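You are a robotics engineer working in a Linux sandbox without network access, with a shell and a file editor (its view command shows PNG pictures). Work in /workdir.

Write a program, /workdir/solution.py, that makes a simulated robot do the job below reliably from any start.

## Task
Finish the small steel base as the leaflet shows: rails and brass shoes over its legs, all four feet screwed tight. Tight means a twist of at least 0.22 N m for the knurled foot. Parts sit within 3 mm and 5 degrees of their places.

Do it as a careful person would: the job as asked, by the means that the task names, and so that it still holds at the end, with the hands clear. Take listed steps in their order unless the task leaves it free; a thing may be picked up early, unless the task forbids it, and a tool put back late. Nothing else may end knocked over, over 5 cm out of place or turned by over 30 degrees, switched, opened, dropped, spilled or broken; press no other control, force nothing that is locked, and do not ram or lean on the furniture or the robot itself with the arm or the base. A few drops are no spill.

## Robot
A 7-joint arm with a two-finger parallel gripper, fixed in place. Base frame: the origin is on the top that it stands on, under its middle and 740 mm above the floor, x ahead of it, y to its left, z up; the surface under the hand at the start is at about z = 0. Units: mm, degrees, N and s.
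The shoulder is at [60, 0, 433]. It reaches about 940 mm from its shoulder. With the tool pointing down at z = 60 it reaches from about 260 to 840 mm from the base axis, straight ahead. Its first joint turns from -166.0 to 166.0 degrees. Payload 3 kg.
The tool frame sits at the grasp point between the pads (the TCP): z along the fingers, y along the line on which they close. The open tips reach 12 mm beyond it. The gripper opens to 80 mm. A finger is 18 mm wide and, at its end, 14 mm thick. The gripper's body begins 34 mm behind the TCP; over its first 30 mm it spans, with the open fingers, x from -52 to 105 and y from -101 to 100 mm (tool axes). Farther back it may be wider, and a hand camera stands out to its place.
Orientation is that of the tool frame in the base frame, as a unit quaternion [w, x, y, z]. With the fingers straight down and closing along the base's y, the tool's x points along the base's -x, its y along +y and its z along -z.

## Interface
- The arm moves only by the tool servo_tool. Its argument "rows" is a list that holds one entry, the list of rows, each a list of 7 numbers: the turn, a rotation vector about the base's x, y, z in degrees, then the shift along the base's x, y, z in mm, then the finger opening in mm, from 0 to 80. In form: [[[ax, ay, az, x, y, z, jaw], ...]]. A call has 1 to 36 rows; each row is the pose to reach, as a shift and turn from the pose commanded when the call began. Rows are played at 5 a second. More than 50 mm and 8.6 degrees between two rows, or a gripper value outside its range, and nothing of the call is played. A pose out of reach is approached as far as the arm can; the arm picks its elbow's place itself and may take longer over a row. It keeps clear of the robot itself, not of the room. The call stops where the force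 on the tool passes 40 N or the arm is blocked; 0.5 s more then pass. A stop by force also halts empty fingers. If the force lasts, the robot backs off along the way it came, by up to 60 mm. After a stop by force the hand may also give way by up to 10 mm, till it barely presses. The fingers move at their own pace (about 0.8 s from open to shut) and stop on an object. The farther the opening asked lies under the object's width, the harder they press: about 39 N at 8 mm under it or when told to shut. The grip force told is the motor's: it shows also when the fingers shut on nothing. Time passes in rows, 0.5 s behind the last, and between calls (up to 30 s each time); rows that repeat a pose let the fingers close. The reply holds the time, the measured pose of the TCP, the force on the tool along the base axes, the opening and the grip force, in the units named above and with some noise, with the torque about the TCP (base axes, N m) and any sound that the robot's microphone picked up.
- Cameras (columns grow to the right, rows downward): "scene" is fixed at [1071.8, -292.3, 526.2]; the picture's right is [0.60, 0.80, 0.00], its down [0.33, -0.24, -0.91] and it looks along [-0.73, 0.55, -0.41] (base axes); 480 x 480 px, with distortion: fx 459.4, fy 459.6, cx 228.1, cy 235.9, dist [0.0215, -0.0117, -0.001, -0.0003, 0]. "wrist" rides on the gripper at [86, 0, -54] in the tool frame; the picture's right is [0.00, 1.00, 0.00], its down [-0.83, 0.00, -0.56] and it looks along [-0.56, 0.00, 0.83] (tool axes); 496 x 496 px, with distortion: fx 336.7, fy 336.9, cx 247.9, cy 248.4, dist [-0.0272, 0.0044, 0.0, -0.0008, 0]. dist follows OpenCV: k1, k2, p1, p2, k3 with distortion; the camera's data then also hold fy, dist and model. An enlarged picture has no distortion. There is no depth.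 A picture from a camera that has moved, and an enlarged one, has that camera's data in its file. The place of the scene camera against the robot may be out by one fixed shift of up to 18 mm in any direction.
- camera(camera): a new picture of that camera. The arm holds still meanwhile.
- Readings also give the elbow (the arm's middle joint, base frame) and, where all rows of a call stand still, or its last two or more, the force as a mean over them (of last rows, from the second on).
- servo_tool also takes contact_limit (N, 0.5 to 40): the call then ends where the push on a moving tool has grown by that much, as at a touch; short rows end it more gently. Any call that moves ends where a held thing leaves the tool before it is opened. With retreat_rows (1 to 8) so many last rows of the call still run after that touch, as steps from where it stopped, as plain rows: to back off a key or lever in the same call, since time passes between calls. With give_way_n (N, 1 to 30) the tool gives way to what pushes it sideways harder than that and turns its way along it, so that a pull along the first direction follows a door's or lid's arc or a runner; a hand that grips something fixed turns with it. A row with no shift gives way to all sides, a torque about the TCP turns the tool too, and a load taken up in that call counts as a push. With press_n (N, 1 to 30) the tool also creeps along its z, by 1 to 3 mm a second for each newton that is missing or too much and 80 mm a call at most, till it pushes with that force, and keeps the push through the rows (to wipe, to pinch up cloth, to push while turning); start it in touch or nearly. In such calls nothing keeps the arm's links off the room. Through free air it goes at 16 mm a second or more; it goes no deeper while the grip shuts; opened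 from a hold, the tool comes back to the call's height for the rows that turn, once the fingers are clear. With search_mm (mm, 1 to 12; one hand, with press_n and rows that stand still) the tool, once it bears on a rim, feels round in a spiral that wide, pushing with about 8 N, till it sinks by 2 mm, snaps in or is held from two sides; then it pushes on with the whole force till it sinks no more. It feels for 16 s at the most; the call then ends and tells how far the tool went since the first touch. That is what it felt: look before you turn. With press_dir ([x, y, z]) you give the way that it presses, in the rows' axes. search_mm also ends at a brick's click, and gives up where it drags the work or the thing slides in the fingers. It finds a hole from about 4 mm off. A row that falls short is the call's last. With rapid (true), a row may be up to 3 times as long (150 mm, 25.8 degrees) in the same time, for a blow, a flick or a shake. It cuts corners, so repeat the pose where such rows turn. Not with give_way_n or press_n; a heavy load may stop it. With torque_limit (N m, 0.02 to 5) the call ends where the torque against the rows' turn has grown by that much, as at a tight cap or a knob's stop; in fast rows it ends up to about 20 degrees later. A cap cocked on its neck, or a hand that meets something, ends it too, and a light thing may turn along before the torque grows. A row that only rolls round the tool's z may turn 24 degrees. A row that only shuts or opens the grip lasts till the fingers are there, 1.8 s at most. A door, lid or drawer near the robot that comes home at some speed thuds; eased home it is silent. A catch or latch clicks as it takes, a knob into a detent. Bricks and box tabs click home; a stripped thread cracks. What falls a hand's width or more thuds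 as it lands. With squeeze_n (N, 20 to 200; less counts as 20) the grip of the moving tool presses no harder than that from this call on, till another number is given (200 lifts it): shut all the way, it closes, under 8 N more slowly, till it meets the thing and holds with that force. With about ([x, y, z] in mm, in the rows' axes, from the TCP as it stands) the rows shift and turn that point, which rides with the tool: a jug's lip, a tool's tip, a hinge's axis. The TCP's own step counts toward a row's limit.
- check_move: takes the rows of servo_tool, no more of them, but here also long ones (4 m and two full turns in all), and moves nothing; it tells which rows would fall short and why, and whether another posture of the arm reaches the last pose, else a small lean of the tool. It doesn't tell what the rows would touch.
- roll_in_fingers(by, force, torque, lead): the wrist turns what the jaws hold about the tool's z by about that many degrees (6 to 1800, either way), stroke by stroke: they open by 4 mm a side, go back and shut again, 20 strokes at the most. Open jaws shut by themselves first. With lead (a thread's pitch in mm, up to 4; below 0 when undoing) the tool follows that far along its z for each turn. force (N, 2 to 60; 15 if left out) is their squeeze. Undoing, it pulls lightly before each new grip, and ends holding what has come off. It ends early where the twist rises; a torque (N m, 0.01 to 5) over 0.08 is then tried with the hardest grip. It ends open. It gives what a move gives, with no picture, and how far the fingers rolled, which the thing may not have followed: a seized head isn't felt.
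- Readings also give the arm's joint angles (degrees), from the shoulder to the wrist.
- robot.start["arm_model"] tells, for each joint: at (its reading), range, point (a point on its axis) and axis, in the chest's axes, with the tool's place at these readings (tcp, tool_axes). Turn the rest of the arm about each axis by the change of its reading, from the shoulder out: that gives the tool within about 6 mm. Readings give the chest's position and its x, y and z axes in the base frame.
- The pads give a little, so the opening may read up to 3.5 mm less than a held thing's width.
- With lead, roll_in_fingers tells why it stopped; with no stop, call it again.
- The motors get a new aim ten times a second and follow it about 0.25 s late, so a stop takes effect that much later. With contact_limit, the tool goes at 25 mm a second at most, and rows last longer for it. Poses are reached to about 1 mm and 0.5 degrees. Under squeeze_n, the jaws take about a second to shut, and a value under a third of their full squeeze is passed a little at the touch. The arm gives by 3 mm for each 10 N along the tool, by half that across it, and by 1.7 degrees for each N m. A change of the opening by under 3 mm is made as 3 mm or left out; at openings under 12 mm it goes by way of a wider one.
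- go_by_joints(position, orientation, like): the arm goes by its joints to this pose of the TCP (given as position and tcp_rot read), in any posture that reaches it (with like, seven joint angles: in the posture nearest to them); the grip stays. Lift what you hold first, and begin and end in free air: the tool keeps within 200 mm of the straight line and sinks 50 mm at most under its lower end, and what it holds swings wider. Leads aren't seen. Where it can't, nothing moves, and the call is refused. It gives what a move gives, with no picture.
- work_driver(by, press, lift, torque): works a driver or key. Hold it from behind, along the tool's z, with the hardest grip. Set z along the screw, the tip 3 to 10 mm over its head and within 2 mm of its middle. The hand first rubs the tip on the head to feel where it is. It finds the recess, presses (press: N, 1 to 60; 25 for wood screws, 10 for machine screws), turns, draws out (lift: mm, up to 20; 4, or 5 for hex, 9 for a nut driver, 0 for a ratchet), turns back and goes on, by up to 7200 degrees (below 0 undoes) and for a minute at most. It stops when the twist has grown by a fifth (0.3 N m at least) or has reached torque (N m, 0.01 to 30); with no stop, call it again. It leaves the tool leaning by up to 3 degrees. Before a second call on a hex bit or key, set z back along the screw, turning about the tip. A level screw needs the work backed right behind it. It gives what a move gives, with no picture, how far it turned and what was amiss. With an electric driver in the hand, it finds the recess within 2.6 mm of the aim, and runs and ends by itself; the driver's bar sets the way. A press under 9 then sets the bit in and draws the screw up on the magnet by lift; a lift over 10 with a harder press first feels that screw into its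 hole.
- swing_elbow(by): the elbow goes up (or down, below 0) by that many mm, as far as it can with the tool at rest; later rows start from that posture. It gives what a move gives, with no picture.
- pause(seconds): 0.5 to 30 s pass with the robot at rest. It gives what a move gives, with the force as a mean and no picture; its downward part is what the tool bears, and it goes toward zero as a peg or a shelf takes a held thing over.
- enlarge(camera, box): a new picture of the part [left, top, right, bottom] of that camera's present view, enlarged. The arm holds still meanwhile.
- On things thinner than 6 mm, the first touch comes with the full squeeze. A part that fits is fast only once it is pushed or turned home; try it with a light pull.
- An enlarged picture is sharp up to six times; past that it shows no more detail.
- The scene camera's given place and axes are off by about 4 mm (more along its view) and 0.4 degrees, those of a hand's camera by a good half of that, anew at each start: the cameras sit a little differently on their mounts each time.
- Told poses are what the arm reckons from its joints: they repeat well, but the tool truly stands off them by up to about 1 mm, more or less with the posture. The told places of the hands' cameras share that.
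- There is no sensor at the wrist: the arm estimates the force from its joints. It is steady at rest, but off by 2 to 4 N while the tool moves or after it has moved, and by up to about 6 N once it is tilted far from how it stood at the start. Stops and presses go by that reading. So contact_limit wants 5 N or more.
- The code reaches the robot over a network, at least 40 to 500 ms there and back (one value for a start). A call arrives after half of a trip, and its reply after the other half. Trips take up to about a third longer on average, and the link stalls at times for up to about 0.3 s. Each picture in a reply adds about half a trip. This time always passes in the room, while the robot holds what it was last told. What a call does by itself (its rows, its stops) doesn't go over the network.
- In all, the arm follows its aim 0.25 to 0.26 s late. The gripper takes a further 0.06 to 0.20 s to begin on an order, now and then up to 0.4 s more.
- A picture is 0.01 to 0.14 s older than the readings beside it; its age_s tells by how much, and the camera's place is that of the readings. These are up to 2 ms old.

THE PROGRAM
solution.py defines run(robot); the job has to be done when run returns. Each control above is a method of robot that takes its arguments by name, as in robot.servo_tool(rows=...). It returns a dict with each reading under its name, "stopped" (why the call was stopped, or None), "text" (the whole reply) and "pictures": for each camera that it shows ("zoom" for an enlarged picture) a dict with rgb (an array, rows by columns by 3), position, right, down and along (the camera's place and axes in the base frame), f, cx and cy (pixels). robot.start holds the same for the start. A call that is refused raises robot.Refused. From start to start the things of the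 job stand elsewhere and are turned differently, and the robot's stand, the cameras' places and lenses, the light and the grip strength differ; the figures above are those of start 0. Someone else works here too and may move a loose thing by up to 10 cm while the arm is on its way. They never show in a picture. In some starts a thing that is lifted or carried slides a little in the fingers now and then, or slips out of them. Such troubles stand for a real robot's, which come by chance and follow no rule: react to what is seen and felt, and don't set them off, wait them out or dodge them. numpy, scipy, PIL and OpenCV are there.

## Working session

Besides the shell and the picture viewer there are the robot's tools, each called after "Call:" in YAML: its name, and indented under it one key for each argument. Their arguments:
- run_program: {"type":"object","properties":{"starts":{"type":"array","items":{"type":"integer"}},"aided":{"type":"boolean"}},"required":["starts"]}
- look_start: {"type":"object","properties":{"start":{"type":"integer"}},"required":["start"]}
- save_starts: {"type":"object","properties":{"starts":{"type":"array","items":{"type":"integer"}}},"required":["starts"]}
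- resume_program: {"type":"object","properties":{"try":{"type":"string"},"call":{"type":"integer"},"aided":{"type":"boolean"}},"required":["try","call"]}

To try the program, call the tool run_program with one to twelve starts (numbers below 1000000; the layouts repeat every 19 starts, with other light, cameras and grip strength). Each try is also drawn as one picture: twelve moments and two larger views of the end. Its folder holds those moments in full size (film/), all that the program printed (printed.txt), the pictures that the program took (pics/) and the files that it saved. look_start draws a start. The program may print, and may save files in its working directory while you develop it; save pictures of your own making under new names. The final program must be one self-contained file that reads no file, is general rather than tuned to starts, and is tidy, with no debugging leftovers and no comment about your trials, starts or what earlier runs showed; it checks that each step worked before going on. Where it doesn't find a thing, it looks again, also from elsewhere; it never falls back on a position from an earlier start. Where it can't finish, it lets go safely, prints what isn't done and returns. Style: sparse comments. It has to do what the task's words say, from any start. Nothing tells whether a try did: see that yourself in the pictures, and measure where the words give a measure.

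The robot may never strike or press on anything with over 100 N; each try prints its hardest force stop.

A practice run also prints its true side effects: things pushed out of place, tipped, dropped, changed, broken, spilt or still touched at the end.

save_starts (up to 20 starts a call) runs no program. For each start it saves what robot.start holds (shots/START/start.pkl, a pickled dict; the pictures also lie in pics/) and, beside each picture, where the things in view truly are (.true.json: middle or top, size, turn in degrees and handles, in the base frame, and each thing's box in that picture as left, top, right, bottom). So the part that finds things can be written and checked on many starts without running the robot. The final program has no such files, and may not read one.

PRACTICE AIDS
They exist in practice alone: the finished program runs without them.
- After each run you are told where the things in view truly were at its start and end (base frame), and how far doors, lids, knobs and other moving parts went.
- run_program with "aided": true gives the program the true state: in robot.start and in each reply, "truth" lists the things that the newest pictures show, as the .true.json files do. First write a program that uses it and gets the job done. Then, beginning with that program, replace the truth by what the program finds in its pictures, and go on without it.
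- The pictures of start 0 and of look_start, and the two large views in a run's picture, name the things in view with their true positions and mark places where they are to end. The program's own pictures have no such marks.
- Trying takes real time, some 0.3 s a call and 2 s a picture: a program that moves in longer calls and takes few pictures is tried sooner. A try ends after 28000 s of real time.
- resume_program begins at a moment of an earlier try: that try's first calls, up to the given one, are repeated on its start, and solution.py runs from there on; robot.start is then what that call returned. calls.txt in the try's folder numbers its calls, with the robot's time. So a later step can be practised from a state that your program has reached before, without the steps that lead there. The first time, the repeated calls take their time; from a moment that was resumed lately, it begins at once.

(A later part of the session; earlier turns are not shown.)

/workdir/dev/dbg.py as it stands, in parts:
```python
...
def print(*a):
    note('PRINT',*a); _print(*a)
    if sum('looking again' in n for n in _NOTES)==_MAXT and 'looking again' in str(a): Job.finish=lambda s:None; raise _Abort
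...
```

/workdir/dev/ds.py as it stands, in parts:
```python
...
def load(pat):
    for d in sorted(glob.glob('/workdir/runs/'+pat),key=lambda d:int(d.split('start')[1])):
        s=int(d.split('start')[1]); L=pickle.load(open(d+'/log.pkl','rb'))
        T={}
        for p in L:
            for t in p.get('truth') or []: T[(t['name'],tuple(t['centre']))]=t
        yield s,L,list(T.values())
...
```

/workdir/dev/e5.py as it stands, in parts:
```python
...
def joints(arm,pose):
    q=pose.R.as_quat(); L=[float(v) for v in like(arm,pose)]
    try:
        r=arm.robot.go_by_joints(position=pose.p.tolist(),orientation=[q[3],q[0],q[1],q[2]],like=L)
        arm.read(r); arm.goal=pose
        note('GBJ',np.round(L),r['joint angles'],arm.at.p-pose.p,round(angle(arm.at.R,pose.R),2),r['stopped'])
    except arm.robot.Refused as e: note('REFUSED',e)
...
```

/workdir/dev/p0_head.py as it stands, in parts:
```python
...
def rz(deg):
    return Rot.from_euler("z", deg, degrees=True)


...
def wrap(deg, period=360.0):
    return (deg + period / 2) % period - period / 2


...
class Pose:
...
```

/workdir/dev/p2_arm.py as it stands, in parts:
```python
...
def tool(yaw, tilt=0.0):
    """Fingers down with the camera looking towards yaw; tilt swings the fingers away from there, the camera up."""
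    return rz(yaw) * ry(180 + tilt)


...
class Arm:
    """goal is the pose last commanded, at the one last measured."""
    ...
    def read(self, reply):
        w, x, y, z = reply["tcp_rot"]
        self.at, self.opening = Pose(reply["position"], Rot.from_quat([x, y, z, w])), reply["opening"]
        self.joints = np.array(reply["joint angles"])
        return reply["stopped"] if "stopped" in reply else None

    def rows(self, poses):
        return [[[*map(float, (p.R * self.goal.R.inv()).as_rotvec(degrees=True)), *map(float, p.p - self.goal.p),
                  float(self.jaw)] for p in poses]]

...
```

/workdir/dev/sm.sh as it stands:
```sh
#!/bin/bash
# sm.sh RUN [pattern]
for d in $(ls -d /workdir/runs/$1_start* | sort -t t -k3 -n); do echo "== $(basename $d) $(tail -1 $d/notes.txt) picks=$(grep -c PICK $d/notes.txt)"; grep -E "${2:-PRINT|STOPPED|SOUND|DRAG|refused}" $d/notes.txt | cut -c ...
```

Call:
run_program:
  starts: [20,21,23,26,28,29,30,31,32,33,34,35]
  aided: true

```text
start 20: the program ran to its end; ended at 2589 s after 727 calls; force stops 0; side effects: none; picture: runs/017_start20/film.png
truly, at the start (base frame, mm): long walnut rail middle [685.0, 186.0, 7.0], turned -42.0 degrees; long walnut rail middle [747.0, 328.0, 7.0], turned -43.0 degrees; short maple rail middle [442.0, -171.0, 7.0], turned -40.0 degrees; short maple rail middle [382.0, -271.0, 7.0], turned -44.0 degrees; brass leg shoe middle [489.0, 181.0, 17.0], turned 47.0 degrees; brass leg shoe middle [424.0, 263.0, 17.0], turned -4.0 degrees; brass leg shoe middle [531.0, 249.0, 17.0], turned 142.0 degrees; brass leg shoe middle [397.0, 186.0, 17.0], turned 100.0 degrees; knurled foot middle [333.0, 87.0, 18.0], turned -21.0 degrees; knurled foot middle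 [415.0, 121.0, 18.0], turned -37.0 degrees; knurled foot middle [255.0, -42.0, 22.0], turned -135.0 degrees; knurled foot middle [222.0, 122.0, 18.0], turned -96.0 degrees; small steel base middle [548.0, 18.0, 70.0], turned -135.0 degrees
truly, at the end (base frame, mm): long walnut rail middle [491.0, 73.0, 87.0], turned -135.0 degrees; long walnut rail middle [604.0, -40.0, 87.0], turned 45.0 degrees; short maple rail middle [636.0, 105.0, 101.0], turned -46.0 degrees; short maple rail middle [459.0, -71.0, 101.0], turned -45.0 degrees; brass leg shoe middle [692.0, 48.0, 125.0], turned 45.0 degrees; brass leg shoe middle [580.0, 162.0, 125.0], turned -47.0 degrees; brass leg shoe middle [515.0, -128.0, 125.0], turned -137.0 degrees; brass leg shoe middle [402.0, -15.0, 125.0], turned 133.0 degrees; knurled foot middle [402.0, -15.0, 146.0], turned -39.0 degrees; knurled foot middle [580.0, 162.0, 146.0], turned -60.0 degrees; knurled foot middle [255.0, -42.0, 22.0], turned -135.0 degrees; knurled foot middle [515.0, -128.0, 145.0], turned 111.0 degrees; small steel base middle [547.0, 17.0, 70.0], turned -135.0 degrees
a foot didn't get tight; looking again
the fingers missed the foot; looking again
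the fingers missed the foot; looking again
the fingers missed the foot; looking again
the fingers missed the foot; looking again

start 21: the program ran to its end; ended at 1460 s after 755 calls; force stops 0; side effects: none; picture: runs/017_start21/film.png
truly, at the start (base frame, mm): long walnut rail middle [84.0, 333.0, 7.0], turned 94.0 degrees; long walnut rail middle [-30.0, 320.0, 7.0], turned -104.0 degrees; short maple rail middle [502.0, 473.0, 7.0], turned 101.0 degrees; short maple rail middle [608.0, 429.0, 7.0], turned 92.0 degrees; brass leg shoe middle [259.0, 42.0, 17.0], turned -12.0 degrees; brass leg shoe middle [287.0, 151.0, 17.0], turned 101.0 degrees; brass leg shoe middle [308.0, 220.0, 17.0], turned 90.0 degrees; brass leg shoe middle [547.0, 271.0, 17.0], turned 100.0 degrees; knurled foot middle [212.0, 160.0, 18.0], turned 92.0 degrees; knurled foot middle [586.0, 127.0, 18.0], turned 37.0 degrees; knurled foot middle [549.0, 210.0, 22.0], turned 0.0 degrees; knurled foot middle [617.0, 210.0, 22.0], turned 0.0 degrees; small steel base middle [300.0, 375.0, 70.0], turned 0.0 degrees; leaflet middle [0.0, 624.0, 133.0], turned 0.0 degrees
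truly, at the end (base frame, mm): long walnut rail middle [302.0, 297.0, 87.0], turned 0.0 degrees; long walnut rail middle [292.0, 363.0, 32.0], turned -180.0 degrees; short maple rail middle [502.0, 473.0, 7.0], turned 101.0 degrees; short maple rail middle [608.0, 429.0, 7.0], turned 92.0 degrees; brass leg shoe middle [259.0, 42.0, 17.0], turned -12.0 degrees; brass leg shoe middle [287.0, 151.0, 17.0], turned 101.0 degrees; brass leg shoe middle [308.0, 220.0, 17.0], turned 90.0 degrees; brass leg shoe middle [547.0, 271.0, 17.0], turned 100.0 degrees; knurled foot middle [212.0, 160.0, 18.0], turned 92.0 degrees; knurled foot middle [586.0, 127.0, 18.0], turned 37.0 degrees; knurled foot middle [549.0, 210.0, 22.0], turned 0.0 degrees; knurled foot middle [617.0, 210.0, 22.0], turned 0.0 degrees
the fingers missed the long walnut rail; looking again
the arm was stopped: stopped in row 5: the held thing left the tool; looking again
the arm was stopped: it fell short; looking again
no loose long walnut rail was found; looking again
no loose long walnut rail was found; looking again

start 23: the program ran to its end; ended at 392 s after 207 calls; force stops 3, the hardest at 40 N; side effects: none; picture: runs/017_start23/film.png
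truly, at the start (base frame, mm): long walnut rail middle [694.0, 106.0, 7.0], turned -92.0 degrees; long walnut rail middle [763.0, 105.0, 7.0], turned -90.0 degrees; short maple rail middle [312.0, -43.0, 7.0], turned -90.0 degrees; short maple rail middle [242.0, -107.0, 7.0], turned -93.0 degrees; brass leg shoe middle [567.0, 165.0, 17.0], turned -125.0 degrees; brass leg shoe middle [450.0, 289.0, 17.0], turned -65.0 degrees; brass leg shoe middle [576.0, 300.0, 17.0], turned 107.0 degrees; brass leg shoe middle [508.0, 173.0, 17.0], turned -153.0 degrees; knurled foot middle [299.0, 295.0, 18.0], turned 95.0 degrees; knurled foot middle [573.0, 244.0, 18.0], turned -83.0 degrees; knurled foot middle [391.0, 312.0, 18.0], turned 7.0 degrees; knurled foot middle [231.0, 264.0, 18.0], turned -137.0 degrees; small steel base middle [500.0, 25.0, 70.0], turned 180.0 degrees
truly, at the end (base frame, mm): long walnut rail middle [500.0, -55.0, 87.0], turned 180.0 degrees; long walnut rail middle [832.0, 75.0, 7.0], turned -90.0 degrees; short maple rail middle [312.0, -43.0, 7.0], turned -90.0 degrees; short maple rail middle [242.0, -107.0, 7.0], turned -93.0 degrees; brass leg shoe middle [567.0, 165.0, 17.0], turned -125.0 degrees; brass leg shoe middle [450.0, 289.0, 17.0], turned -65.0 degrees; brass leg shoe middle [576.0, 300.0, 17.0], turned 107.0 degrees; brass leg shoe middle [508.0, 173.0, 17.0], turned -153.0 degrees; knurled foot middle [299.0, 295.0, 18.0], turned 95.0 degrees; knurled foot middle [573.0, 244.0, 18.0], turned -83.0 degrees; knurled foot middle [391.0, 312.0, 18.0], turned 7.0 degrees; knurled foot middle [231.0, 264.0, 18.0], turned -137.0 degrees; leaflet middle [800.0, -224.0, 133.0], turned 180.0 degrees; small steel base middle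 [500.0, 25.0, 70.0], turned 180.0 degrees
the fingers missed the long walnut rail; looking again
the arm was stopped: stopped in row 5: the held thing left the tool; looking again
the arm was stopped: stopped in row 7: the force on the tool passed its limit at 40 N (the readings are from after the stop); looking again
the arm was stopped: stopped in row 7: the force on the tool passed its limit at 40 N (the readings are from after the stop); looking again
the arm was stopped: stopped in row 7: the force on the tool passed its limit at 40 N (the readings are from after the stop); looking again

start 26: the program ran to its end; ended at 330 s after 156 calls; force stops 0; side effects: none; picture: runs/017_start26/film.png
truly, at the start (base frame, mm): long walnut rail middle [676.0, 324.0, 7.0], turned -51.0 degrees; long walnut rail middle [722.0, 499.0, 7.0], turned 133.0 degrees; short maple rail middle [468.0, -58.0, 7.0], turned -41.0 degrees; short maple rail middle [319.0, -65.0, 7.0], turned -57.0 degrees; brass leg shoe middle [490.0, 299.0, 17.0], turned 124.0 degrees; brass leg shoe middle [443.0, 251.0, 17.0], turned 155.0 degrees; brass leg shoe middle [407.0, 296.0, 17.0], turned -86.0 degrees; brass leg shoe middle [277.0, 212.0, 17.0], turned -136.0 degrees; knurled foot middle [439.0, 369.0, 18.0], turned 30.0 degrees; knurled foot middle [231.0, 120.0, 18.0], turned 110.0 degrees; knurled foot middle [334.0, 370.0, 18.0], turned -18.0 degrees; knurled foot middle [351.0, 76.0, 18.0], turned -132.0 degrees; small steel base middle [548.0, 159.0, 70.0], turned -135.0 degrees
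truly, at the end (base frame, mm): long walnut rail middle [492.0, 215.0, 87.0], turned -135.0 degrees; long walnut rail middle [720.0, 497.0, 7.0], turned 133.0 degrees; short maple rail middle [468.0, -58.0, 7.0], turned -41.0 degrees; brass leg shoe middle [490.0, 299.0, 17.0], turned 124.0 degrees; brass leg shoe middle [443.0, 251.0, 17.0], turned 155.0 degrees; brass leg shoe middle [407.0, 296.0, 17.0], turned -86.0 degrees; brass leg shoe middle [277.0, 212.0, 17.0], turned -136.0 degrees; knurled foot middle [439.0, 369.0, 18.0], turned 30.0 degrees; knurled foot middle [231.0, 120.0, 18.0], turned 110.0 degrees; knurled foot middle [334.0, 370.0, 18.0], turned -18.0 degrees; leaflet middle [928.0, 190.0, 133.0], turned -136.0 degrees; small steel base middle [548.0, 157.0, 70.0], turned -135.0 degrees
the arm was stopped: stopped in row 18: the arm was blocked; looking again
the long walnut rail isn't where it was; looking again
the long walnut rail isn't where it was; looking again
the long walnut rail isn't where it was; looking again
the long walnut rail isn't where it was; looking again

start 28: the program ran to its end; ended at 473 s after 196 calls; force stops 2, the hardest at 40 N; side effects: sb long0 is still touched; picture: runs/017_start28/film.png
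truly, at the start (base frame, mm): long walnut rail middle [195.0, 350.0, 7.0], turned 89.0 degrees; long walnut rail middle [79.0, 331.0, 7.0], turned 97.0 degrees; short maple rail middle [622.0, 445.0, 7.0], turned 90.0 degrees; short maple rail middle [731.0, 373.0, 7.0], turned 103.0 degrees; brass leg shoe middle [318.0, 111.0, 17.0], turned -18.0 degrees; brass leg shoe middle [392.0, 226.0, 17.0], turned -126.0 degrees; brass leg shoe middle [481.0, 69.0, 17.0], turned 6.0 degrees; brass leg shoe middle [315.0, 217.0, 17.0], turned 79.0 degrees; knurled foot middle [692.0, 89.0, 18.0], turned -157.0 degrees; knurled foot middle [582.0, 133.0, 18.0], turned 96.0 degrees; knurled foot middle [415.0, 163.0, 18.0], turned 90.0 degrees; knurled foot middle [717.0, 210.0, 22.0], turned 0.0 degrees; small steel base middle [400.0, 375.0, 70.0], turned 0.0 degrees; leaflet middle [87.0, 621.0, 133.0], turned 1.0 degrees
truly, at the end (base frame, mm): long walnut rail middle [45.0, 371.0, 97.0], turned 30.0 degrees; long walnut rail middle [400.0, 295.0, 87.0], turned 0.0 degrees; short maple rail middle [622.0, 445.0, 7.0], turned 90.0 degrees; short maple rail middle [731.0, 373.0, 7.0], turned 103.0 degrees; brass leg shoe middle [318.0, 111.0, 17.0], turned -18.0 degrees; brass leg shoe middle [392.0, 226.0, 17.0], turned -126.0 degrees; brass leg shoe middle [481.0, 69.0, 17.0], turned 6.0 degrees; brass leg shoe middle [315.0, 217.0, 17.0], turned 79.0 degrees; knurled foot middle [692.0, 89.0, 18.0], turned -157.0 degrees; knurled foot middle [582.0, 133.0, 18.0], turned 96.0 degrees; knurled foot middle [415.0, 163.0, 18.0], turned 90.0 degrees; knurled foot middle [717.0, 210.0, 22.0], turned 0.0 degrees; leaflet middle [87.0, 621.0, 133.0], turned 1.0 degrees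; small steel base middle [400.0, 375.0, 70.0], turned 0.0 degrees
the long walnut rail wasn't seen in its place; looking again
the fingers met something on the way to the long walnut rail; looking again
the arm was stopped: it fell short; looking again
the arm was stopped: stopped in row 9: the force on the tool passed its limit at 40 N (the readings are from after the stop); looking again
the long walnut rail wasn't made out in the fingers; looking again

start 29: the program ran to its end; ended at 2126 s after 965 calls; force stops 0; side effects: sb shoe3 is still touched; picture: runs/017_start29/film.png
truly, at the start (base frame, mm): long walnut rail middle [635.0, 356.0, 7.0], turned 141.0 degrees; long walnut rail middle [739.0, 430.0, 7.0], turned -34.0 degrees; short maple rail middle [413.0, -3.0, 7.0], turned -41.0 degrees; short maple rail middle [370.0, -78.0, 7.0], turned -49.0 degrees; brass leg shoe middle [446.0, 304.0, 17.0], turned -140.0 degrees; brass leg shoe middle [394.0, 355.0, 17.0], turned 23.0 degrees; brass leg shoe middle [336.0, 392.0, 17.0], turned 161.0 degrees; brass leg shoe middle [202.0, 143.0, 17.0], turned -63.0 degrees; knurled foot middle [266.0, 167.0, 18.0], turned -79.0 degrees; knurled foot middle [469.0, 386.0, 18.0], turned -34.0 degrees; knurled foot middle [255.0, 100.0, 22.0], turned -135.0 degrees; knurled foot middle [418.0, 232.0, 18.0], turned 0.0 degrees; small steel base middle [548.0, 159.0, 70.0], turned -135.0 degrees
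truly, at the end (base frame, mm): long walnut rail middle [491.0, 217.0, 87.0], turned 46.0 degrees; long walnut rail middle [605.0, 106.0, 87.0], turned -134.0 degrees; short maple rail middle [635.0, 250.0, 101.0], turned -45.0 degrees; short maple rail middle [460.0, 72.0, 101.0], turned -44.0 degrees; brass leg shoe middle [340.0, 585.0, 15.0], turned 68.0 degrees; brass leg shoe middle [403.0, 128.0, 125.0], turned 46.0 degrees; brass leg shoe middle [577.0, 306.0, 125.0], turned 136.0 degrees; brass leg shoe middle [577.0, 306.0, 184.0], turned 46.0 degrees; knurled foot middle [266.0, 167.0, 18.0], turned -79.0 degrees; knurled foot middle [469.0, 386.0, 18.0], turned -34.0 degrees; knurled foot middle [255.0, 100.0, 22.0], turned -135.0 degrees; knurled foot middle [418.0, 232.0, 18.0], turned 0.0 degrees; small steel base middle [548.0, 161.0, 70.0], turned -134.0 degrees; leaflet middle [936.0, 195.0, 133.0], turned -135.0 degrees
the brass shoe wasn't seen in its place; looking again
the brass shoe didn't go onto its leg; looking again
the brass shoe didn't go onto its leg; looking again
the brass shoe didn't go onto its leg; looking again
the brass shoe didn't go onto its leg; looking again

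start 30: the program ran to its end; ended at 1205 s after 474 calls; force stops 0; side effects: none; picture: runs/017_start30/film.png
truly, at the start (base frame, mm): long walnut rail middle [182.0, 271.0, 7.0], turned 86.0 degrees; long walnut rail middle [40.0, 341.0, 7.0], turned -70.0 degrees; short maple rail middle [602.0, 377.0, 7.0], turned -96.0 degrees; short maple rail middle [721.0, 413.0, 7.0], turned 77.0 degrees; brass leg shoe middle [433.0, 234.0, 17.0], turned 6.0 degrees; brass leg shoe middle [367.0, 209.0, 17.0], turned -159.0 degrees; brass leg shoe middle [682.0, 100.0, 17.0], turned 160.0 degrees; brass leg shoe middle [487.0, 93.0, 17.0], turned 20.0 degrees; knurled foot middle [447.0, 167.0, 18.0], turned 72.0 degrees; knurled foot middle [581.0, 210.0, 22.0], turned 0.0 degrees; knurled foot middle [552.0, 79.0, 18.0], turned -5.0 degrees; knurled foot middle [717.0, 210.0, 22.0], turned 0.0 degrees; leaflet middle [115.0, 624.0, 133.0], turned -1.0 degrees; small steel base middle [400.0, 375.0, 70.0], turned 0.0 degrees
truly, at the end (base frame, mm): long walnut rail middle [404.0, 455.0, 87.0], turned 0.0 degrees; long walnut rail middle [402.0, 295.0, 87.0], turned 180.0 degrees; short maple rail middle [278.0, 375.0, 101.0], turned -90.0 degrees; short maple rail middle [528.0, 374.0, 101.0], turned 90.0 degrees; brass leg shoe middle [527.0, 295.0, 125.0], turned -1.0 degrees; brass leg shoe middle [528.0, 455.0, 125.0], turned 180.0 degrees; brass leg shoe middle [278.0, 296.0, 125.0], turned 180.0 degrees; brass leg shoe middle [278.0, 456.0, 125.0], turned 90.0 degrees; knurled foot middle [278.0, 456.0, 147.0], turned 21.0 degrees; knurled foot middle [581.0, 210.0, 22.0], turned 0.0 degrees; knurled foot middle [622.0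, 51.0, 18.0], turned 141.0 degrees; knurled foot middle [717.0, 210.0, 22.0], turned 0.0 degrees; small steel base middle [403.0, 375.0, 70.0], turned 0.0 degrees; leaflet middle [115.0, 624.0, 133.0], turned -1.0 degrees
no free way for the hand was found; looking again
the long walnut rail wasn't seen in its place; looking again
the fingers missed the foot; looking again
the arm was stopped: it fell short; looking again
the arm was stopped: it fell short; looking again

start 31: the program ran to its end; ended at 497 s after 209 calls; force stops 2, the hardest at 40 N; side effects: none; picture: runs/017_start31/film.png
truly, at the start (base frame, mm): long walnut rail middle [625.0, 368.0, 7.0], turned -43.0 degrees; long walnut rail middle [713.0, 448.0, 7.0], turned 115.0 degrees; short maple rail middle [456.0, -43.0, 7.0], turned -52.0 degrees; short maple rail middle [354.0, -90.0, 7.0], turned -57.0 degrees; brass leg shoe middle [486.0, 302.0, 17.0], turned 95.0 degrees; brass leg shoe middle [293.0, 297.0, 17.0], turned 16.0 degrees; brass leg shoe middle [261.0, 208.0, 17.0], turned 174.0 degrees; brass leg shoe middle [217.0, 257.0, 17.0], turned -145.0 degrees; knurled foot middle [182.0, 174.0, 18.0], turned 106.0 degrees; knurled foot middle [513.0, 371.0, 18.0], turned -17.0 degrees; knurled foot middle [255.0, 100.0, 22.0], turned -135.0 degrees; knurled foot middle [414.0, 322.0, 18.0], turned 26.0 degrees; small steel base middle [548.0, 159.0, 70.0], turned -135.0 degrees
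truly, at the end (base frame, mm): long walnut rail middle [491.0, 216.0, 87.0], turned 45.0 degrees; long walnut rail middle [580.0, 496.0, 7.0], turned 120.0 degrees; short maple rail middle [456.0, -43.0, 7.0], turned -52.0 degrees; short maple rail middle [354.0, -90.0, 7.0], turned -57.0 degrees; brass leg shoe middle [486.0, 302.0, 17.0], turned 95.0 degrees; brass leg shoe middle [293.0, 297.0, 17.0], turned 16.0 degrees; brass leg shoe middle [261.0, 208.0, 17.0], turned 174.0 degrees; brass leg shoe middle [217.0, 257.0, 17.0], turned -145.0 degrees; knurled foot middle [182.0, 174.0, 18.0], turned 106.0 degrees; knurled foot middle [513.0, 371.0, 18.0], turned -17.0 degrees; knurled foot middle [255.0, 100.0, 22.0], turned -135.0 degrees; small steel base middle [548.0, 159.0, 70.0], turned -135.0 degrees; leaflet middle [931.0, 192.0, 133.0], turned -134.0 degrees
the arm was stopped: stopped in row 3: the force on the tool passed its limit at 40 N (the readings are from after the stop); looking again
the long walnut rail isn't where it was; looking again
the arm was stopped: stopped in row 3: the force on the tool passed its limit at 40 N (the readings are from after the stop); looking again
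the long walnut rail isn't where it was; looking again
the long walnut rail isn't where it was; looking again

start 32: the program ran to its end; ended at 1731 s after 645 calls; force stops 2, the hardest at 62 N; side effects: none; picture: runs/017_start32/film.png
truly, at the start (base frame, mm): long walnut rail middle [725.0, -145.0, 7.0], turned -74.0 degrees; long walnut rail middle [872.0, -36.0, 7.0], turned 102.0 degrees; short maple rail middle [290.0, -262.0, 7.0], turned -87.0 degrees; short maple rail middle [209.0, -273.0, 7.0], turned -96.0 degrees; brass leg shoe middle [385.0, 75.0, 17.0], turned -114.0 degrees; brass leg shoe middle [621.0, 39.0, 17.0], turned -117.0 degrees; brass leg shoe middle [533.0, 39.0, 17.0], turned 100.0 degrees; brass leg shoe middle [472.0, -15.0, 17.0], turned 41.0 degrees; knurled foot middle [470.0, 60.0, 18.0], turned 32.0 degrees; knurled foot middle [350.0, 142.0, 18.0], turned -11.0 degrees; knurled foot middle [302.0, -61.0, 18.0], turned 180.0 degrees; small steel base middle [500.0, -175.0, 70.0], turned 180.0 degrees
truly, at the end (base frame, mm): long walnut rail middle [475.0, -89.0, 87.0], turned 0.0 degrees; long walnut rail middle [474.0, -248.0, 87.0], turned -180.0 degrees; short maple rail middle [599.0, -167.0, 101.0], turned 90.0 degrees; short maple rail middle [349.0, -168.0, 101.0], turned -90.0 degrees; brass leg shoe middle [349.0, -88.0, 125.0], turned 178.0 degrees; brass leg shoe middle [349.0, -249.0, 125.0], turned 179.0 degrees; brass leg shoe middle [599.0, -88.0, 125.0], turned 180.0 degrees; brass leg shoe middle [599.0, -248.0, 125.0], turned 0.0 degrees; knurled foot middle [599.0, -88.0, 146.0], turned -91.0 degrees; knurled foot middle [349.0, -88.0, 146.0], turned 165.0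 degrees; knurled foot middle [302.0, -61.0, 18.0], turned 180.0 degrees; knurled foot middle [349.0, -248.0, 146.0], turned -105.0 degrees
the long walnut rail wasn't seen in its place; looking again
the short maple rail wasn't seen in its place; looking again
no way was found to take the foot; looking again
no way was found to take the foot; looking again
no way was found to take the foot; looking again

start 33: the program ran to its end; ended at 1721 s after 624 calls; force stops 0; side effects: none; picture: runs/017_start33/film.png
truly, at the start (base frame, mm): long walnut rail middle [671.0, 343.0, 7.0], turned -46.0 degrees; long walnut rail middle [708.0, 449.0, 7.0], turned -48.0 degrees; short maple rail middle [429.0, -23.0, 7.0], turned -46.0 degrees; brass leg shoe middle [471.0, 310.0, 17.0], turned -83.0 degrees; brass leg shoe middle [253.0, 246.0, 17.0], turned 157.0 degrees; brass leg shoe middle [421.0, 255.0, 17.0], turned -43.0 degrees; knurled foot middle [325.0, 284.0, 18.0], turned 131.0 degrees; knurled foot middle [423.0, 377.0, 18.0], turned -85.0 degrees; knurled foot middle [352.0, 196.0, 22.0], turned 174.0 degrees; small steel base middle [548.0, 159.0, 70.0], turned -135.0 degrees
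truly, at the end (base frame, mm): long walnut rail middle [490.0, 216.0, 87.0], turned -135.0 degrees; long walnut rail middle [603.0, 102.0, 87.0], turned 45.0 degrees; short maple rail middle [636.0, 248.0, 101.0], turned 135.0 degrees; short maple rail middle [458.0, 72.0, 101.0], turned -45.0 degrees; brass leg shoe middle [692.0, 191.0, 125.0], turned -44.0 degrees; brass leg shoe middle [401.0, 128.0, 125.0], turned 134.0 degrees; brass leg shoe middle [579.0, 304.0, 125.0], turned 42.0 degrees; brass leg shoe middle [514.0, 15.0, 125.0], turned 134.0 degrees; knurled foot middle [579.0, 304.0, 146.0], turned -2.0 degrees; knurled foot middle [402.0, 128.0, 146.0], turned 130.0 degrees; knurled foot middle [514.0, 15.0, 146.0], turned 39.0 degrees; knurled foot middle [352.0, 196.0, 22.0], turned 174.0 degrees
the foot wasn't made out in the fingers; looking again
no way was found to take the foot; looking again
no way was found to take the foot; looking again
no way was found to take the foot; looking again
no way was found to take the foot; looking again

start 34: the program ran to its end; ended at 185 s after 105 calls; force stops 0; side effects: sb long1 is still touched; picture: runs/017_start34/film.png
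truly, at the start (base frame, mm): long walnut rail middle [212.0, 350.0, 7.0], turned 91.0 degrees; long walnut rail middle [32.0, 290.0, 7.0], turned -42.0 degrees; short maple rail middle [615.0, 379.0, 7.0], turned 93.0 degrees; short maple rail middle [715.0, 369.0, 7.0], turned 102.0 degrees; brass leg shoe middle [453.0, 200.0, 17.0], turned 9.0 degrees; brass leg shoe middle [322.0, 208.0, 17.0], turned 74.0 degrees; brass leg shoe middle [346.0, 96.0, 17.0], turned -173.0 degrees; brass leg shoe middle [268.0, 97.0, 17.0], turned -74.0 degrees; knurled foot middle [513.0, 210.0, 22.0], turned 0.0 degrees; knurled foot middle [392.0, 207.0, 18.0], turned -59.0 degrees; knurled foot middle [632.0, 38.0, 18.0], turned -115.0 degrees; knurled foot middle [496.0, 41.0, 18.0], turned -53.0 degrees; small steel base middle [400.0, 375.0, 70.0], turned 0.0 degrees; leaflet middle [121.0, 624.0, 133.0], turned 1.0 degrees
truly, at the end (base frame, mm): long walnut rail middle [212.0, 350.0, 7.0], turned 91.0 degrees; long walnut rail middle [156.0, 325.0, 281.0], turned -81.0 degrees; short maple rail middle [615.0, 379.0, 7.0], turned 93.0 degrees; short maple rail middle [715.0, 369.0, 7.0], turned 102.0 degrees; brass leg shoe middle [453.0, 200.0, 17.0], turned 9.0 degrees; brass leg shoe middle [322.0, 208.0, 17.0], turned 74.0 degrees; brass leg shoe middle [346.0, 96.0, 17.0], turned -173.0 degrees; brass leg shoe middle [268.0, 97.0, 17.0], turned -74.0 degrees; knurled foot middle [513.0, 210.0, 22.0], turned 0.0 degrees; knurled foot middle [392.0, 207.0, 18.0], turned -59.0 degrees; knurled foot middle [632.0, 38.0, 18.0], turned -115.0 degrees; knurled foot middle [496.0, 41.0, 18.0], turned -53.0 degrees; leaflet middle [121.0, 624.0, 133.0], turned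 1.0 degrees; small steel base middle [400.0, 375.0, 70.0], turned 0.0 degrees
the arm was stopped: it fell short; looking again
the arm was stopped: it fell short; looking again
the arm was stopped: it fell short; looking again
the arm was stopped: it fell short; looking again
the arm was stopped: it fell short; looking again

start 35: the program ran to its end; ended at 2663 s after 825 calls; force stops 4, the hardest at 96 N; side effects: sb foot1 is still touched; picture: runs/017_start35/film.png
truly, at the start (base frame, mm): long walnut rail middle [477.0, -531.0, 7.0], turned -137.0 degrees; long walnut rail middle [638.0, -582.0, 7.0], turned 11.0 degrees; short maple rail middle [75.0, -352.0, 7.0], turned -139.0 degrees; short maple rail middle [28.0, -238.0, 7.0], turned -151.0 degrees; brass leg shoe middle [460.0, -343.0, 17.0], turned -92.0 degrees; brass leg shoe middle [530.0, -330.0, 17.0], turned 142.0 degrees; brass leg shoe middle [449.0, -227.0, 17.0], turned -130.0 degrees; brass leg shoe middle [411.0, -294.0, 17.0], turned -25.0 degrees; knurled foot middle [242.0, 7.0, 18.0], turned -100.0 degrees; knurled foot middle [310.0, -110.0, 18.0], turned 143.0 degrees; knurled foot middle [352.0, -95.0, 18.0], turned 133.0 degrees; knurled foot middle [330.0, -10.0, 18.0], turned -146.0 degrees; small steel base middle [301.0, -406.0, 70.0], turned 135.0 degrees
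truly, at the end (base frame, mm): long walnut rail middle [218.0, -420.0, 87.0], turned -44.0 degrees; long walnut rail middle [330.0, -306.0, 87.0], turned -44.0 degrees; short maple rail middle [184.0, -277.0, 101.0], turned -134.0 degrees; short maple rail middle [363.0, -451.0, 101.0], turned 46.0 degrees; brass leg shoe middle [308.0, -509.0, 125.0], turned -134.0 degrees; brass leg shoe middle [240.0, -219.0, 125.0], turned -136.0 degrees; brass leg shoe middle [128.0, -334.0, 125.0], turned -134.0 degrees; brass leg shoe middle [419.0, -393.0, 125.0], turned 45.0 degrees; knurled foot middle [419.0, -393.0, 146.0], turned 115.0 degrees; knurled foot middle [317.0, -502.0, 187.0], turned -78.0 degrees; knurled foot middle [128.0, -334.0, 146.0], turned -37.0 degrees; knurled foot middle [240.0, -219.0, 146.0], turned -33.0 degrees; small steel base middle [274.0, -364.0, 70.0], turned 136.0 degrees; leaflet middle [333.0, -787.0, 133.0], turned 136.0 degrees
the long walnut rail isn't where it was; looking again
the arm was stopped: stopped in row 16: the force on the tool passed its limit at 40 N (the readings are from after the stop); looking again
the arm was stopped: stopped in row 6: the held thing left the tool; looking again
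a foot didn't get tight; looking again
the shoe's bore wasn't seen; looking again
```

```bash
cd /workdir/dev
ls -la --time-style=full-iso ../runs/017_start*/notes.txt | awk '{print $7,$9}'; ./sm.sh 017 'roll|foot [0-3] ' 170 | head -90
```

```text
07:57:51.225059692 ../runs/017_start20/notes.txt
07:38:10.530384047 ../runs/017_start21/notes.txt
07:19:10.507151198 ../runs/017_start23/notes.txt
07:19:03.226019612 ../runs/017_start26/notes.txt
07:21:11.747576211 ../runs/017_start28/notes.txt
07:55:37.970050175 ../runs/017_start29/notes.txt
07:35:37.045165285 ../runs/017_start30/notes.txt
07:20:35.592424716 ../runs/017_start31/notes.txt
07:41:57.062313595 ../runs/017_start32/notes.txt
07:42:11.840072094 ../runs/017_start33/notes.txt
07:16:30.348335544 ../runs/017_start34/notes.txt
08:04:19.967635571 ../runs/017_start35/notes.txt
== 017_start20 727 t=2589 c=75 real 2700 picks=16
320 t=755 foot 2 [-1.18  0.62  4.43]
323 t=826 roll 1160.0 None None [580.2 162.7 156.3] [ 48.7  31.8 -28.9 125.8  32.   29.5 118.9]
332 t=851 foot 2 [-0.1  -0.11  1.47]
335 t=886 roll 315.0 it turns too hard, or the strokes slip, at about 0.39 N m None [579.  162.6 157. ] [ 39.3  29.3 -20.1 126.6  21.   27.6  12. ]
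344 t=906 foot 2 [1.34 0.12 0.68]
347 t=962 roll 334.0 the twist at the wrist rose to the torque asked for None [579.1 162.5 159.3] [  -5.4   29.    20.8  126.8  -21.1   27.5 -125.7]
348 t=980 roll 60.0 None None [579.4 162.7 159.1] [ -1.3  28.4  17.  127.  -17.   26.8 -69.1]
354 t=990 foot 2 [0.39 0.   0.  ]
357 t=1027 roll 274.0 the twist at the wrist rose to the torque asked for None [579.4 162.4 158.1] [ 13.9  27.2   3.2 127.4  -3.6  25.8 -11.8]
358 t=1041 roll 15.0 the twist at the wrist rose to the torque asked for None [579.9 162.4 158.4] [ 20.4  27.1  -2.8 127.4   2.9  25.7  16.1]
366 t=1058 foot 2 [-0.16  0.16 -0.04]
397 t=1132 foot 3 [-1.29  0.27  5.03]
400 t=1204 roll 1170.0 None None [403.5 -14.4 159.8] [ 52.3  12.2 -43.8 162.   43.4  12.5 119.6]
409 t=1227 foot 3 [-0.15 -0.4   1.58]
412 t=1262 roll 336.0 the twist at the wrist rose to the torque asked for None [403.3 -14.9 157.6] [ 21.4   8.6 -18.8 164.3  18.1   7.9  23.6]
413 t=1280 roll 60.0 None None [402.1 -14.3 158. ] [ 31.    9.1 -26.5 163.9  25.8   9.   92.7]
424 t=1306 foot 3 [ 0.41  1.08 -0.28]
427 t=1328 roll 41.0 the twist at the wrist rose to the torque asked for None [402.  -13.6 157.4] [   0.     7.8   -2.1  165.2   -0.1    6.9 -132.6]
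428 t=1344 roll 40.0 the twist at the wrist rose to the torque asked for None [401.9 -13.1 157.7] [   3.5    7.6   -5.1  165.     1.1    7.6 -111.9]
434 t=1353 foot 3 [ 0.66 -0.44  0.58]
464 t=1421 foot 0 [ 0.47 -0.51  6.21]
467 t=1492 roll 1160.0 None None [ 515.9 -127.6  158.3] [ 26.8  26.1 -37.  138.8  39.5  25.7 111.8]
476 t=1518 foot 0 [0.14 0.32 2.33]
479 t=1552 roll 315.0 it turns too hard, or the strokes slip, at about 0.32 N m None [ 515.6 -127.6  157.8] [  8.6  21.6 -20.8 140.7  22.1  20.7  17.7]
488 t=1572 foot 0 [0.18 0.01 0.86]
491 t=1626 roll 474.0 the twist at the wrist rose to the torque asked for None [ 515.2 -127.7  159.6] [ -7.   19.6  -7.3 141.8   9.2  18.7 -60.7]
492 t=1635 roll 60.0 None None [ 515.3 -127.9  159.6] [ -1.5  20.  -12.1 141.4  14.8  19.4  -4.8]
500 t=1652 foot 0 [0.69 0.62 0.48]
503 t=1672 roll 15.0 the twist at the wrist rose to the torque asked for None [ 515.4 -127.9  158.1] [   8.4   21.5  -20.6  140.7   22.    20.6 -103. ]
504 t=1689 roll 60.0 None None [ 515.7 -128.   159.1] [  4.4  20.7 -17.2 141.1  18.2  20.1 -37.6]
513 t=1706 foot 0 [0.52 0.41 1.45]
516 t=1742 roll 275.0 the twist at the wrist rose to the torque asked for None [ 515.7 -127.7  159. ] [  0.2  20.3 -13.6 141.2  14.   19.7 -35.2]
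517 t=1751 roll 60.0 None None [ 515.4 -128.3  159.5] [  5.6  20.8 -18.3 141.2  19.2  19.9  21. ]
526 t=1770 foot 0 [0.83 0.97 0.81]
529 t=1816 roll 264.0 it turns too hard, or the strokes slip, at about 0.43 N m None [ 515.9 -127.6  159. ] [  4.9  20.8 -17.6 141.1  18.   19.8 -23.2]
538 t=1834 foot 0 [0.67 0.31 0.6 ]
541 t=1855 roll 31.0 the twist at the wrist rose to the torque asked for None [ 515.6 -127.5  157.8] [ -5.5  20.1  -8.6 141.4   9.7  19.  -92.7]
542 t=1873 roll 60.0 None None [ 515.5 -128.1  158.4] [ -6.5  19.9  -7.8 141.6   8.9  18.8 -55.9]
550 t=1887 foot 0 [0.79 0.41 0.59]
553 t=1908 roll 31.0 the twist at the wrist rose to the torque asked for None [ 515.8 -127.9  158.1] [  1.2  20.6 -14.4 141.2  15.5  19.5 -93.3]
554 t=1917 roll 60.0 None None [ 516.3 -127.4  158.4] [  0.   20.4 -13.3 141.3  13.4  19.2 -31.6]
562 t=1933 foot 0 [ 0.1  -0.26  0.86]
565 t=1969 roll 263.0 it turns too hard, or the strokes slip, at about 0.37 N m None [ 515.  -128.   159.5] [ 11.6  21.7 -23.4 140.9  23.8  20.7 -42.2]
584 t=2010 foot 0 [ 0.    0.28 -1.4 ]
587 t=2061 roll 276.0 the twist at the wrist rose to the torque asked for None [ 515.1 -127.8  158.5] [  0.2  20.3 -13.5 141.5  14.5  19.2 -13.8]
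588 t=2070 roll 60.0 None None [ 515.5 -127.7  159.2] [  8.   21.2 -20.3 140.9  21.4  20.4  41.2]
597 t=2091 foot 0 [ 0.32 -0.4  -1.04]
600 t=2114 roll 52.0 the twist at the wrist rose to the torque asked for None [ 515.5 -128.7  158.5] [ -14.    19.6   -1.5  141.8    1.4   18.4 -123.3]
601 t=2122 roll 60.0 None None [ 515.3 -128.4  158.9] [-11.9  19.6  -3.3 141.8   3.3  18.6 -64.5]
607 t=2133 foot 0 [ 0.53  1.01 -1.98]
610 t=2169 roll 304.0 the twist at the wrist rose to the torque asked for None [ 515.  -127.9  159.1] [ -7.5  19.7  -7.  141.6   8.9  19.  -54. ]
611 t=2178 roll 60.0 None None [ 515.3 -128.7  159.2] [ -1.3  20.1 -12.4 141.3  14.5  19.6   1.7]
619 t=2195 foot 0 [ 0.33  1.11 -1.8 ]
622 t=2231 roll 263.0 it turns too hard, or the strokes slip, at about 0.37 N m None [ 514.8 -128.   158.9] [ 12.3  21.9 -23.9 140.9  25.5  20.6 -36.7]
631 t=2249 foot 0 [ 0.92  0.3  -1.4 ]
634 t=2294 roll 301.0 it turns too hard, or the strokes slip, at about 0.36 N m None [ 514.8 -127.9  159.2] [ 18.1  23.1 -29.2 140.2  30.4  22.4   1. ]
643 t=2314 foot 0 [ 0.76  0.31 -1.9 ]
646 t=2365 roll 264.0 the twist at the wrist rose to the torque asked for None [ 515.  -128.3  158.8] [  4.6  20.8 -17.4 141.   19.2  20.3 -22.3]
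647 t=2378 roll 17.0 the twist at the wrist rose to the torque asked for None [ 515.5 -128.6  159.1] [  8.5  21.3 -20.8 140.9  23.   20.5  -4.4]
656 t=2397 foot 0 [ 0.23  0.72 -1.81]
== 017_start21 748 t=1454 c=440 real 1505 picks=10
== 017_start23 207 t=392 c=51 real 390 picks=3
== 017_start26 156 t=330 c=56 real 371 picks=1
== 017_start28 196 t=472 c=85 real 486 picks=5
== 017_start29 965 t=2125 c=136 real 2566 picks=12
== 017_start30 474 t=1205 c=191 real 1377 picks=13
465 t=1123 foot 1 [ 0.48 -0.34  6.68]
468 t=1196 roll 1160.0 None None [278.5 455.6 161. ] [ 96.9  26.4 -29.  133.9  30.9  26.  118.4]
== 017_start31 209 t=496 c=68 real 464 picks=4
== 017_start32 645 t=1730 c=84 real 1732 picks=13
434 t=885 foot 3 [-0.62  0.33  5.06]
437 t=958 roll 1170.0 None None [372.6 -97.4 159.3] [ 36.8  10.1 -42.8 164.8  42.8  10.6 119.6]
446 t=978 foot 3 [0.14 2.13 1.11]
449 t=1015 roll 325.0 it turns too hard, or the strokes slip, at about 0.41 N m None [363.8 -93.7 159.2] [ 14.    6.1 -25.  168.3  21.6   7.1  34.5]
459 t=1034 foot 3 [-0.43  1.62  0.52]
462 t=1084 roll 352.0 the force on the tool passed its limit at 62 N (the readings are from after the stop); the commanded pose is now the measured one None [365.1 -
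472 t=1104 foot 3 [-2.05  0.07  0.43]
475 t=1123 roll 17.0 the twist at the wrist rose to the torque asked for None [362.5 -91.8 159.1] [  -3.     5.1  -11.1  169.4    9.6    5.8 -107.6]
476 t=1131 roll 60.0 None None [364.1 -91.9 159.6] [ -3.8   5.1 -10.2 169.3   9.6   5.7 -47.9]
484 t=1143 foot 3 [-1.35  0.59  0.25]
487 t=1155 roll 86.0 the force on the tool passed its limit at 42 N (the readings are from after the stop); the commanded pose is now the measured one None [353.2 -8
496 t=1176 foot 3 [-0.76  0.32  0.63]
499 t=1220 roll 275.0 the twist at the wrist rose to the torque asked for None [350.4 -88.9 164. ] [ 13.2   2.9 -26.2 171.3  14.2   6.9 -42.6]
500 t=1233 roll 2.0 the twist at the wrist rose to the torque asked for None [351.2 -88.7 164.7] [ 13.9   2.8 -26.6 171.4  15.    6.5 -33.9]
509 t=1248 foot 3 [-0.96  1.23 -0.07]
538 t=1301 foot 2 [0.49 0.18 5.47]
541 t=1374 roll 1160.0 None None [599.5 -89.5 160.2] [ 26.3  32.9 -33.1 125.3  35.2  31.  115.7]
550 t=1397 foot 2 [0.31 1.02 1.6 ]
553 t=1430 roll 340.0 the twist at the wrist rose to the torque asked for None [599.6 -89.4 159.2] [ 17.7  30.4 -25.  126.   26.6  28.5  26.4]
```

```bash
cd /workdir/dev; cat > /tmp/a.py <<'E'
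import sys; sys.path.insert(0,'/workdir/dev')
import pickle
for run,c in (('017_start20',(515,-128)),('017_start20',(579,162)),('017_start20',(402,-14))):
    L=pickle.load(open(f'/workdir/runs/{run}/log.pkl','rb')); out=[]
    for p in L:
        for t in p['truth'] or []:
            if 'foot' in t['name'] and t['centre'][2]>100 and abs(t['centre'][0]-c[0])+abs(t['centre'][1]-c[1])<20:
                v=(t['yaw'],t['centre'][2])
                if not out or out[-1][1:]!=v: out.append((p['n'],*v))
                last=t
    print(out)
print(last)
E
python3 /tmp/a.py; grep -h -i -o -E "; (sound|heard|you hear)[^;]*" ../runs/017_*/spy.txt | sort | uniq -c; grep -E "^(335|347|348|479|491) " ../runs/017_start20/spy.txt | cut -c1-700; grep -h -i -E "thud|crack|click" ../runs/017_*/spy.txt | cut -c1-20,300-900 | head -5
```

```text
[(453, -81.0, 181.0), (456, -83.0, 151.0), (474, -163.0, 147.0), (486, -174.0, 146.0), (498, 158.0, 146.0), (511, 153.0, 146.0), (524, 144.0, 146.0), (536, 138.0, 146.0), (548, 134.0, 146.0), (560, 131.0, 146.0), (575, 127.0, 146.0), (595, 122.0, 146.0), (605, 120.0, 146.0), (617, 116.0, 146.0), (629, 114.0, 146.0), (641, 112.0, 146.0), (654, 111.0, 145.0)]
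[(307, 69.0, 185.0), (309, 69.0, 183.0), (312, 69.0, 151.0), (330, -12.0, 147.0), (342, -18.0, 146.0), (352, -50.0, 146.0), (364, -60.0, 146.0)]
[(383, 84.0, 185.0), (385, 84.0, 182.0), (389, 85.0, 156.0), (395, 89.0, 151.0), (407, -1.0, 147.0), (422, -33.0, 146.0), (432, -39.0, 146.0)]
{'name': 'knurled foot', 'centre': [402.0, -15.0, 146.0], 'size': [36.0, 36.0, 35.0], 'yaw': -39.0, 'tilt': 0, 'foot_top_z': [128.0, 163.0]}
      1 ; heard: thud
      2 ; heard: thud 
335 roll_in_fingers {'force': 15, 'by': 1800, 'lead': 1.25, 'torque': 0.45} rows= | t: 885.7 ; position: [579.0, 162.6, 157.0] ; tcp_rot: [-0.003, 0.08, 0.997, -0.002] ; wrist_force: [0.1, -1.0, 0.5] ; mean force: [0.16, -0.97, 0.34] ; moment: [-0.02, -0.01, 0.05] ; opening: 53.4 ; finger_force: 0.1 ; joint angles: [39.3, 29.3, -20.1, 126.6, 21.0, 27.6, 12.0] ; fingers rolled: 315.0 ; strokes: 4 ; stopped: it turns too hard, or the strokes slip, at about 0.39 N m
347 roll_in_fingers {'force': 15, 'by': 1800, 'lead': 1.25, 'torque': 0.45} rows= | t: 962.5 ; position: [579.1, 162.5, 159.3] ; tcp_rot: [-0.002, 0.981, -0.194, -0.003] ; wrist_force: [-0.6, -2.0, -1.1] ; mean force: [-0.52, -1.94, -1.07] ; moment: [0.09, -0.04, -0.04] ; opening: 52.4 ; finger_force: 0.0 ; joint angles: [-5.4, 29.0, 20.8, 126.8, -21.1, 27.5, -125.7] ; fingers rolled: 334.0 ; strokes: 6 ; stopped: the twist at the wrist rose to the torque asked for
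348 roll_in_fingers {'force': 15, 'by': 60, 'lead': 1.25, 'torque': 0.45} rows= | t: 979.6 ; position: [579.4, 162.7, 159.1] ; tcp_rot: [-0.001, 0.756, -0.655, -0.004] ; wrist_force: [-0.1, -2.1, -0.4] ; mean force: [-0.23, -1.68, -0.35] ; moment: [0.16, -0.18, 0.11] ; opening: 53.4 ; finger_force: 0.1 ; joint angles: [-1.3, 28.4, 17.0, 127.0, -17.0, 26.8, -69.1] ; fingers rolled: 60.0 ; strokes: 3
479 roll_in_fingers {'force': 15, 'by': 1800, 'lead': 1.25, 'torque': 0.45} rows= | t: 1552.4 ; position: [515.6, -127.6, 157.8] ; tcp_rot: [-0.002, 0.418, 0.908, 0.001] ; wrist_force: [0.3, 0.1, 1.2] ; mean force: [0.21, -0.12, 1.02] ; moment: [-0.17, -0.1, 0.09] ; opening: 53.6 ; finger_force: 0.0 ; joint angles: [8.6, 21.6, -20.8, 140.7, 22.1, 20.7, 17.7] ; fingers rolled: 315.0 ; strokes: 4 ; stopped: it turns too hard, or the strokes slip, at about 0.32 N m
491 roll_in_fingers {'force': 15, 'by': 1800, 'lead': 1.25, 'torque': 0.45} rows= | t: 1626.5 ; position: [515.2, -127.7, 159.6] ; tcp_rot: [0.005, -0.326, 0.946, 0.003] ; wrist_force: [0.7, -1.4, -0.6] ; mean force: [0.65, -1.53, -0.65] ; moment: [0.04, -0.09, 0.06] ; opening: 53.4 ; finger_force: 0.1 ; joint angles: [-7.0, 19.6, -7.3, 141.8, 9.2, 18.7, -60.7] ; fingers rolled: 474.0 ; strokes: 5 ; stopped: the twist at the wrist rose to the torque asked for
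168 servo_tool {} ron row 5: the held thing left the tool; the commanded pose is now the measured one
426 servo_tool {} ro
273 servo_tool {} ro far: 1, the hardest at 40 N ; stopped in row 6: the held thing left the tool; the commanded pose is now the measured one
```

```bash
cd /workdir/dev; sed -n '333,336p' ../runs/017_start20/calls.txt; grep -E "^(460|461|462|486|487) " ../runs/017_start32/spy.txt | cut -c1-560; grep -E "roll|STOP|PRINT" ../runs/017_start35/notes.txt | grep -E "force|PRINT" | cut -c1-250
cat > x2.py <<'E'
def run(robot):
    np.set_printoptions(suppress=True,linewidth=250,precision=2)
    arm=Arm.__new__(Arm); arm.robot=robot; arm.read(robot.start); arm.goal=Pose(arm.at.p,tool(arm.at.yaw+180)); arm.jaw=52
    out=open('out.txt','w'); P0=arm.goal; rep={}
    def play(poses,jaw=None,**o):
        arm.jaw=arm.jaw if jaw is None else jaw
        r=robot.servo_tool(rows=arm.rows(poses),**o); arm.read(r); arm.goal=poses[-1]; rep.update(r); rep['heard']=r.get('heard'); return r
    def show(tag):
        T=robot.camera(camera='wrist').get('truth') or []
        y=[(t['yaw'],t['centre']) for t in T if 'foot' in t['name'] and t['centre'][2]>100]
        print(tag,round(wrap(P0.yaw-arm.at.yaw),1),y,rep['moment'],rep['wrist_force'],rep['opening'],rep['finger_force'],arm.at.p,arm.joints[[0,2,6]],rep['stopped'],rep['heard'],file=out,flush=True)
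    def at(a): return Pose(P0.p,rz(-a)*P0.R)
    def roll(a,b,**o): play([at(x) for x in np.linspace(a,b,int(abs(b-a)/20)+2)[1:]]+[at(b)]*2,**o)
    play([P0]*2); show('start')
    for a in range(0,60,20): roll(a,a+20); show('open')
    roll(60,0); show('back')
    play([P0]*4,jaw=0); show('shut')
    for a in range(0,200,50): roll(a,a+50); show('s1')
    play([at(200)]*3,jaw=46); roll(200,0); play([P0]*4,jaw=0); show('shut')
    roll(0,60); show('s2')
    for a in range(60,210,10): roll(a,a+10); show('s2')
    play([at(210)]*3,jaw=46); show('opened'); roll(210,0); play([P0]*4,jaw=0); show('shut')
    for a in range(0,100,10): roll(a,a+10); show('s3')
    play([at(100)]*3,jaw=46); show('opened')
E
cat p0_head.py p1_vision.py p2_arm.py x2.py > ../solution.py
```

```text
333 853.8 s servo_tool
334 857.4 s servo_tool
335 885.7 s roll_in_fingers
336 887.5 s servo_tool
460 servo_tool {} rows=5 | t: 1036.3 ; position: [363.5, -92.5, 189.0] ; tcp_rot: [-0.001, 0.782, -0.623, 0.001] ; wrist_force: [1.4, -0.3, -1.4] ; mean force: [1.58, -0.37, -1.61] ; moment: [0.16, 0.1, -0.04] ; opening: 53.1 ; finger_force: 0.1 ; joint angles: [-5.8, -3.2, -12.0, 170.6, -2.9, 12.4, -117.9]
461 servo_tool {'contact_limit': 7} rows=13 | t: 1039.6 ; position: [363.8, -92.2, 159.7] ; tcp_rot: [-0.001, 0.782, -0.623, 0.001] ; wrist_force: [0.9, -0.2, 0.5] ; moment: [0.14, 0.02, 0.02] ; opening: 53.1 ; finger_force: 0.0 ; joint angles: [-5.9, 5.1, -8.6, 169.3, 8.2, 5.6, -125.6]
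462 roll_in_fingers {'force': 15, 'by': 1800, 'lead': 1.25, 'torque': 0.45} rows= | t: 1083.7 ; position: [365.1, -91.5, 175.5] ; tcp_rot: [-0.001, 0.486, 0.874, -0.007] ; wrist_force: [4.8, -0.3, 0.6] ; mean force: [1.21, 0.55, 3.04] ; moment: [0.14, 0.26, -0.02] ; opening: 12.0 ; finger_force: 1.4 ; joint angles: [25.2, 1.0, -41.5, 169.7, -1.0, 9.9, 42.7] ; stops so far: 1, the hardest at 62 N ; stopped: the force on the tool passed its limit at 62 N (the readings are from after the stop); the commanded pose is now the measured one ; fingers rolled: 35
486 servo_tool {'contact_limit': 7} rows=13 | t: 1148.4 ; position: [362.7, -91.0, 159.7] ; tcp_rot: [0.001, 0.783, -0.623, 0.001] ; wrist_force: [0.9, 0.5, -1.1] ; moment: [0.07, 0.11, 0.14] ; opening: 52.5 ; finger_force: 0.0 ; joint angles: [13.6, 5.7, -24.2, 169.0, 20.7, 6.1, -134.1] ; stops so far: 1, the hardest at 62 N
487 roll_in_fingers {'force': 15, 'by': 1800, 'lead': 1.25, 'torque': 0.45} rows= | t: 1155.2 ; position: [353.2, -89.7, 161.5] ; tcp_rot: [0.004, -0.134, 0.991, -0.003] ; wrist_force: [1.6, -3.1, -1.2] ; moment: [0.35, 0.34, 0.1] ; opening: 34.2 ; finger_force: 18.3 ; joint angles: [31.0, 5.6, -38.5, 170.0, 32.5, 6.0, -55.0] ; stops so far: 2, the hardest at 62 N ; stopped: the force on the tool passed its limit at 42 N (the readings are from after the stop); the commanded pose is now the measured one ; fingers rolled: 86.0 ; strokes: 2
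63 t=107 c=14 PRINT the long walnut rail isn't where it was; looking again
268 t=582 c=46 STOPPED stopped in row 16: the force on the tool passed its limit at 40 N (the readings are from after the stop); the commanded pose is now the measured one
268 t=582 c=46 PRINT the arm was stopped: stopped in row 16: the force on the tool passed its limit at 40 N (the readings are from after the stop); looking again
273 t=595 c=46 PRINT the arm was stopped: stopped in row 6: the held thing left the tool; looking again
572 t=1485 c=72 roll 223.0 the force on the tool passed its limit at 53 N (the readings are from after the stop); the commanded pose is now the measured one None [ 248.1 -239.1  161. ] [ 13.4   8.3 -52.3 168.6  45.3   9.4  84.8]
586 t=1544 c=72 roll 233.0 the force on the tool passed its limit at 48 N (the readings are from after the stop); the commanded pose is now the measured one None [ 244.3 -238.1  162. ] [ -0.1   4.8 -43.6 170.8  28.4   7.   51.2]
601 t=1634 c=72 roll 48.0 the force on the tool passed its limit at 96 N (the readings are from after the stop); the commanded pose is now the measured one None [ 236.4 -224.8  154.4] [-16.7   5.2 -24.7 172.3  35.3   4.1  16.2]
659 t=2009 c=73 PRINT a foot didn't get tight; looking again
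821 t=2662 c=87 PRINT the shoe's bore wasn't seen; looking again
```

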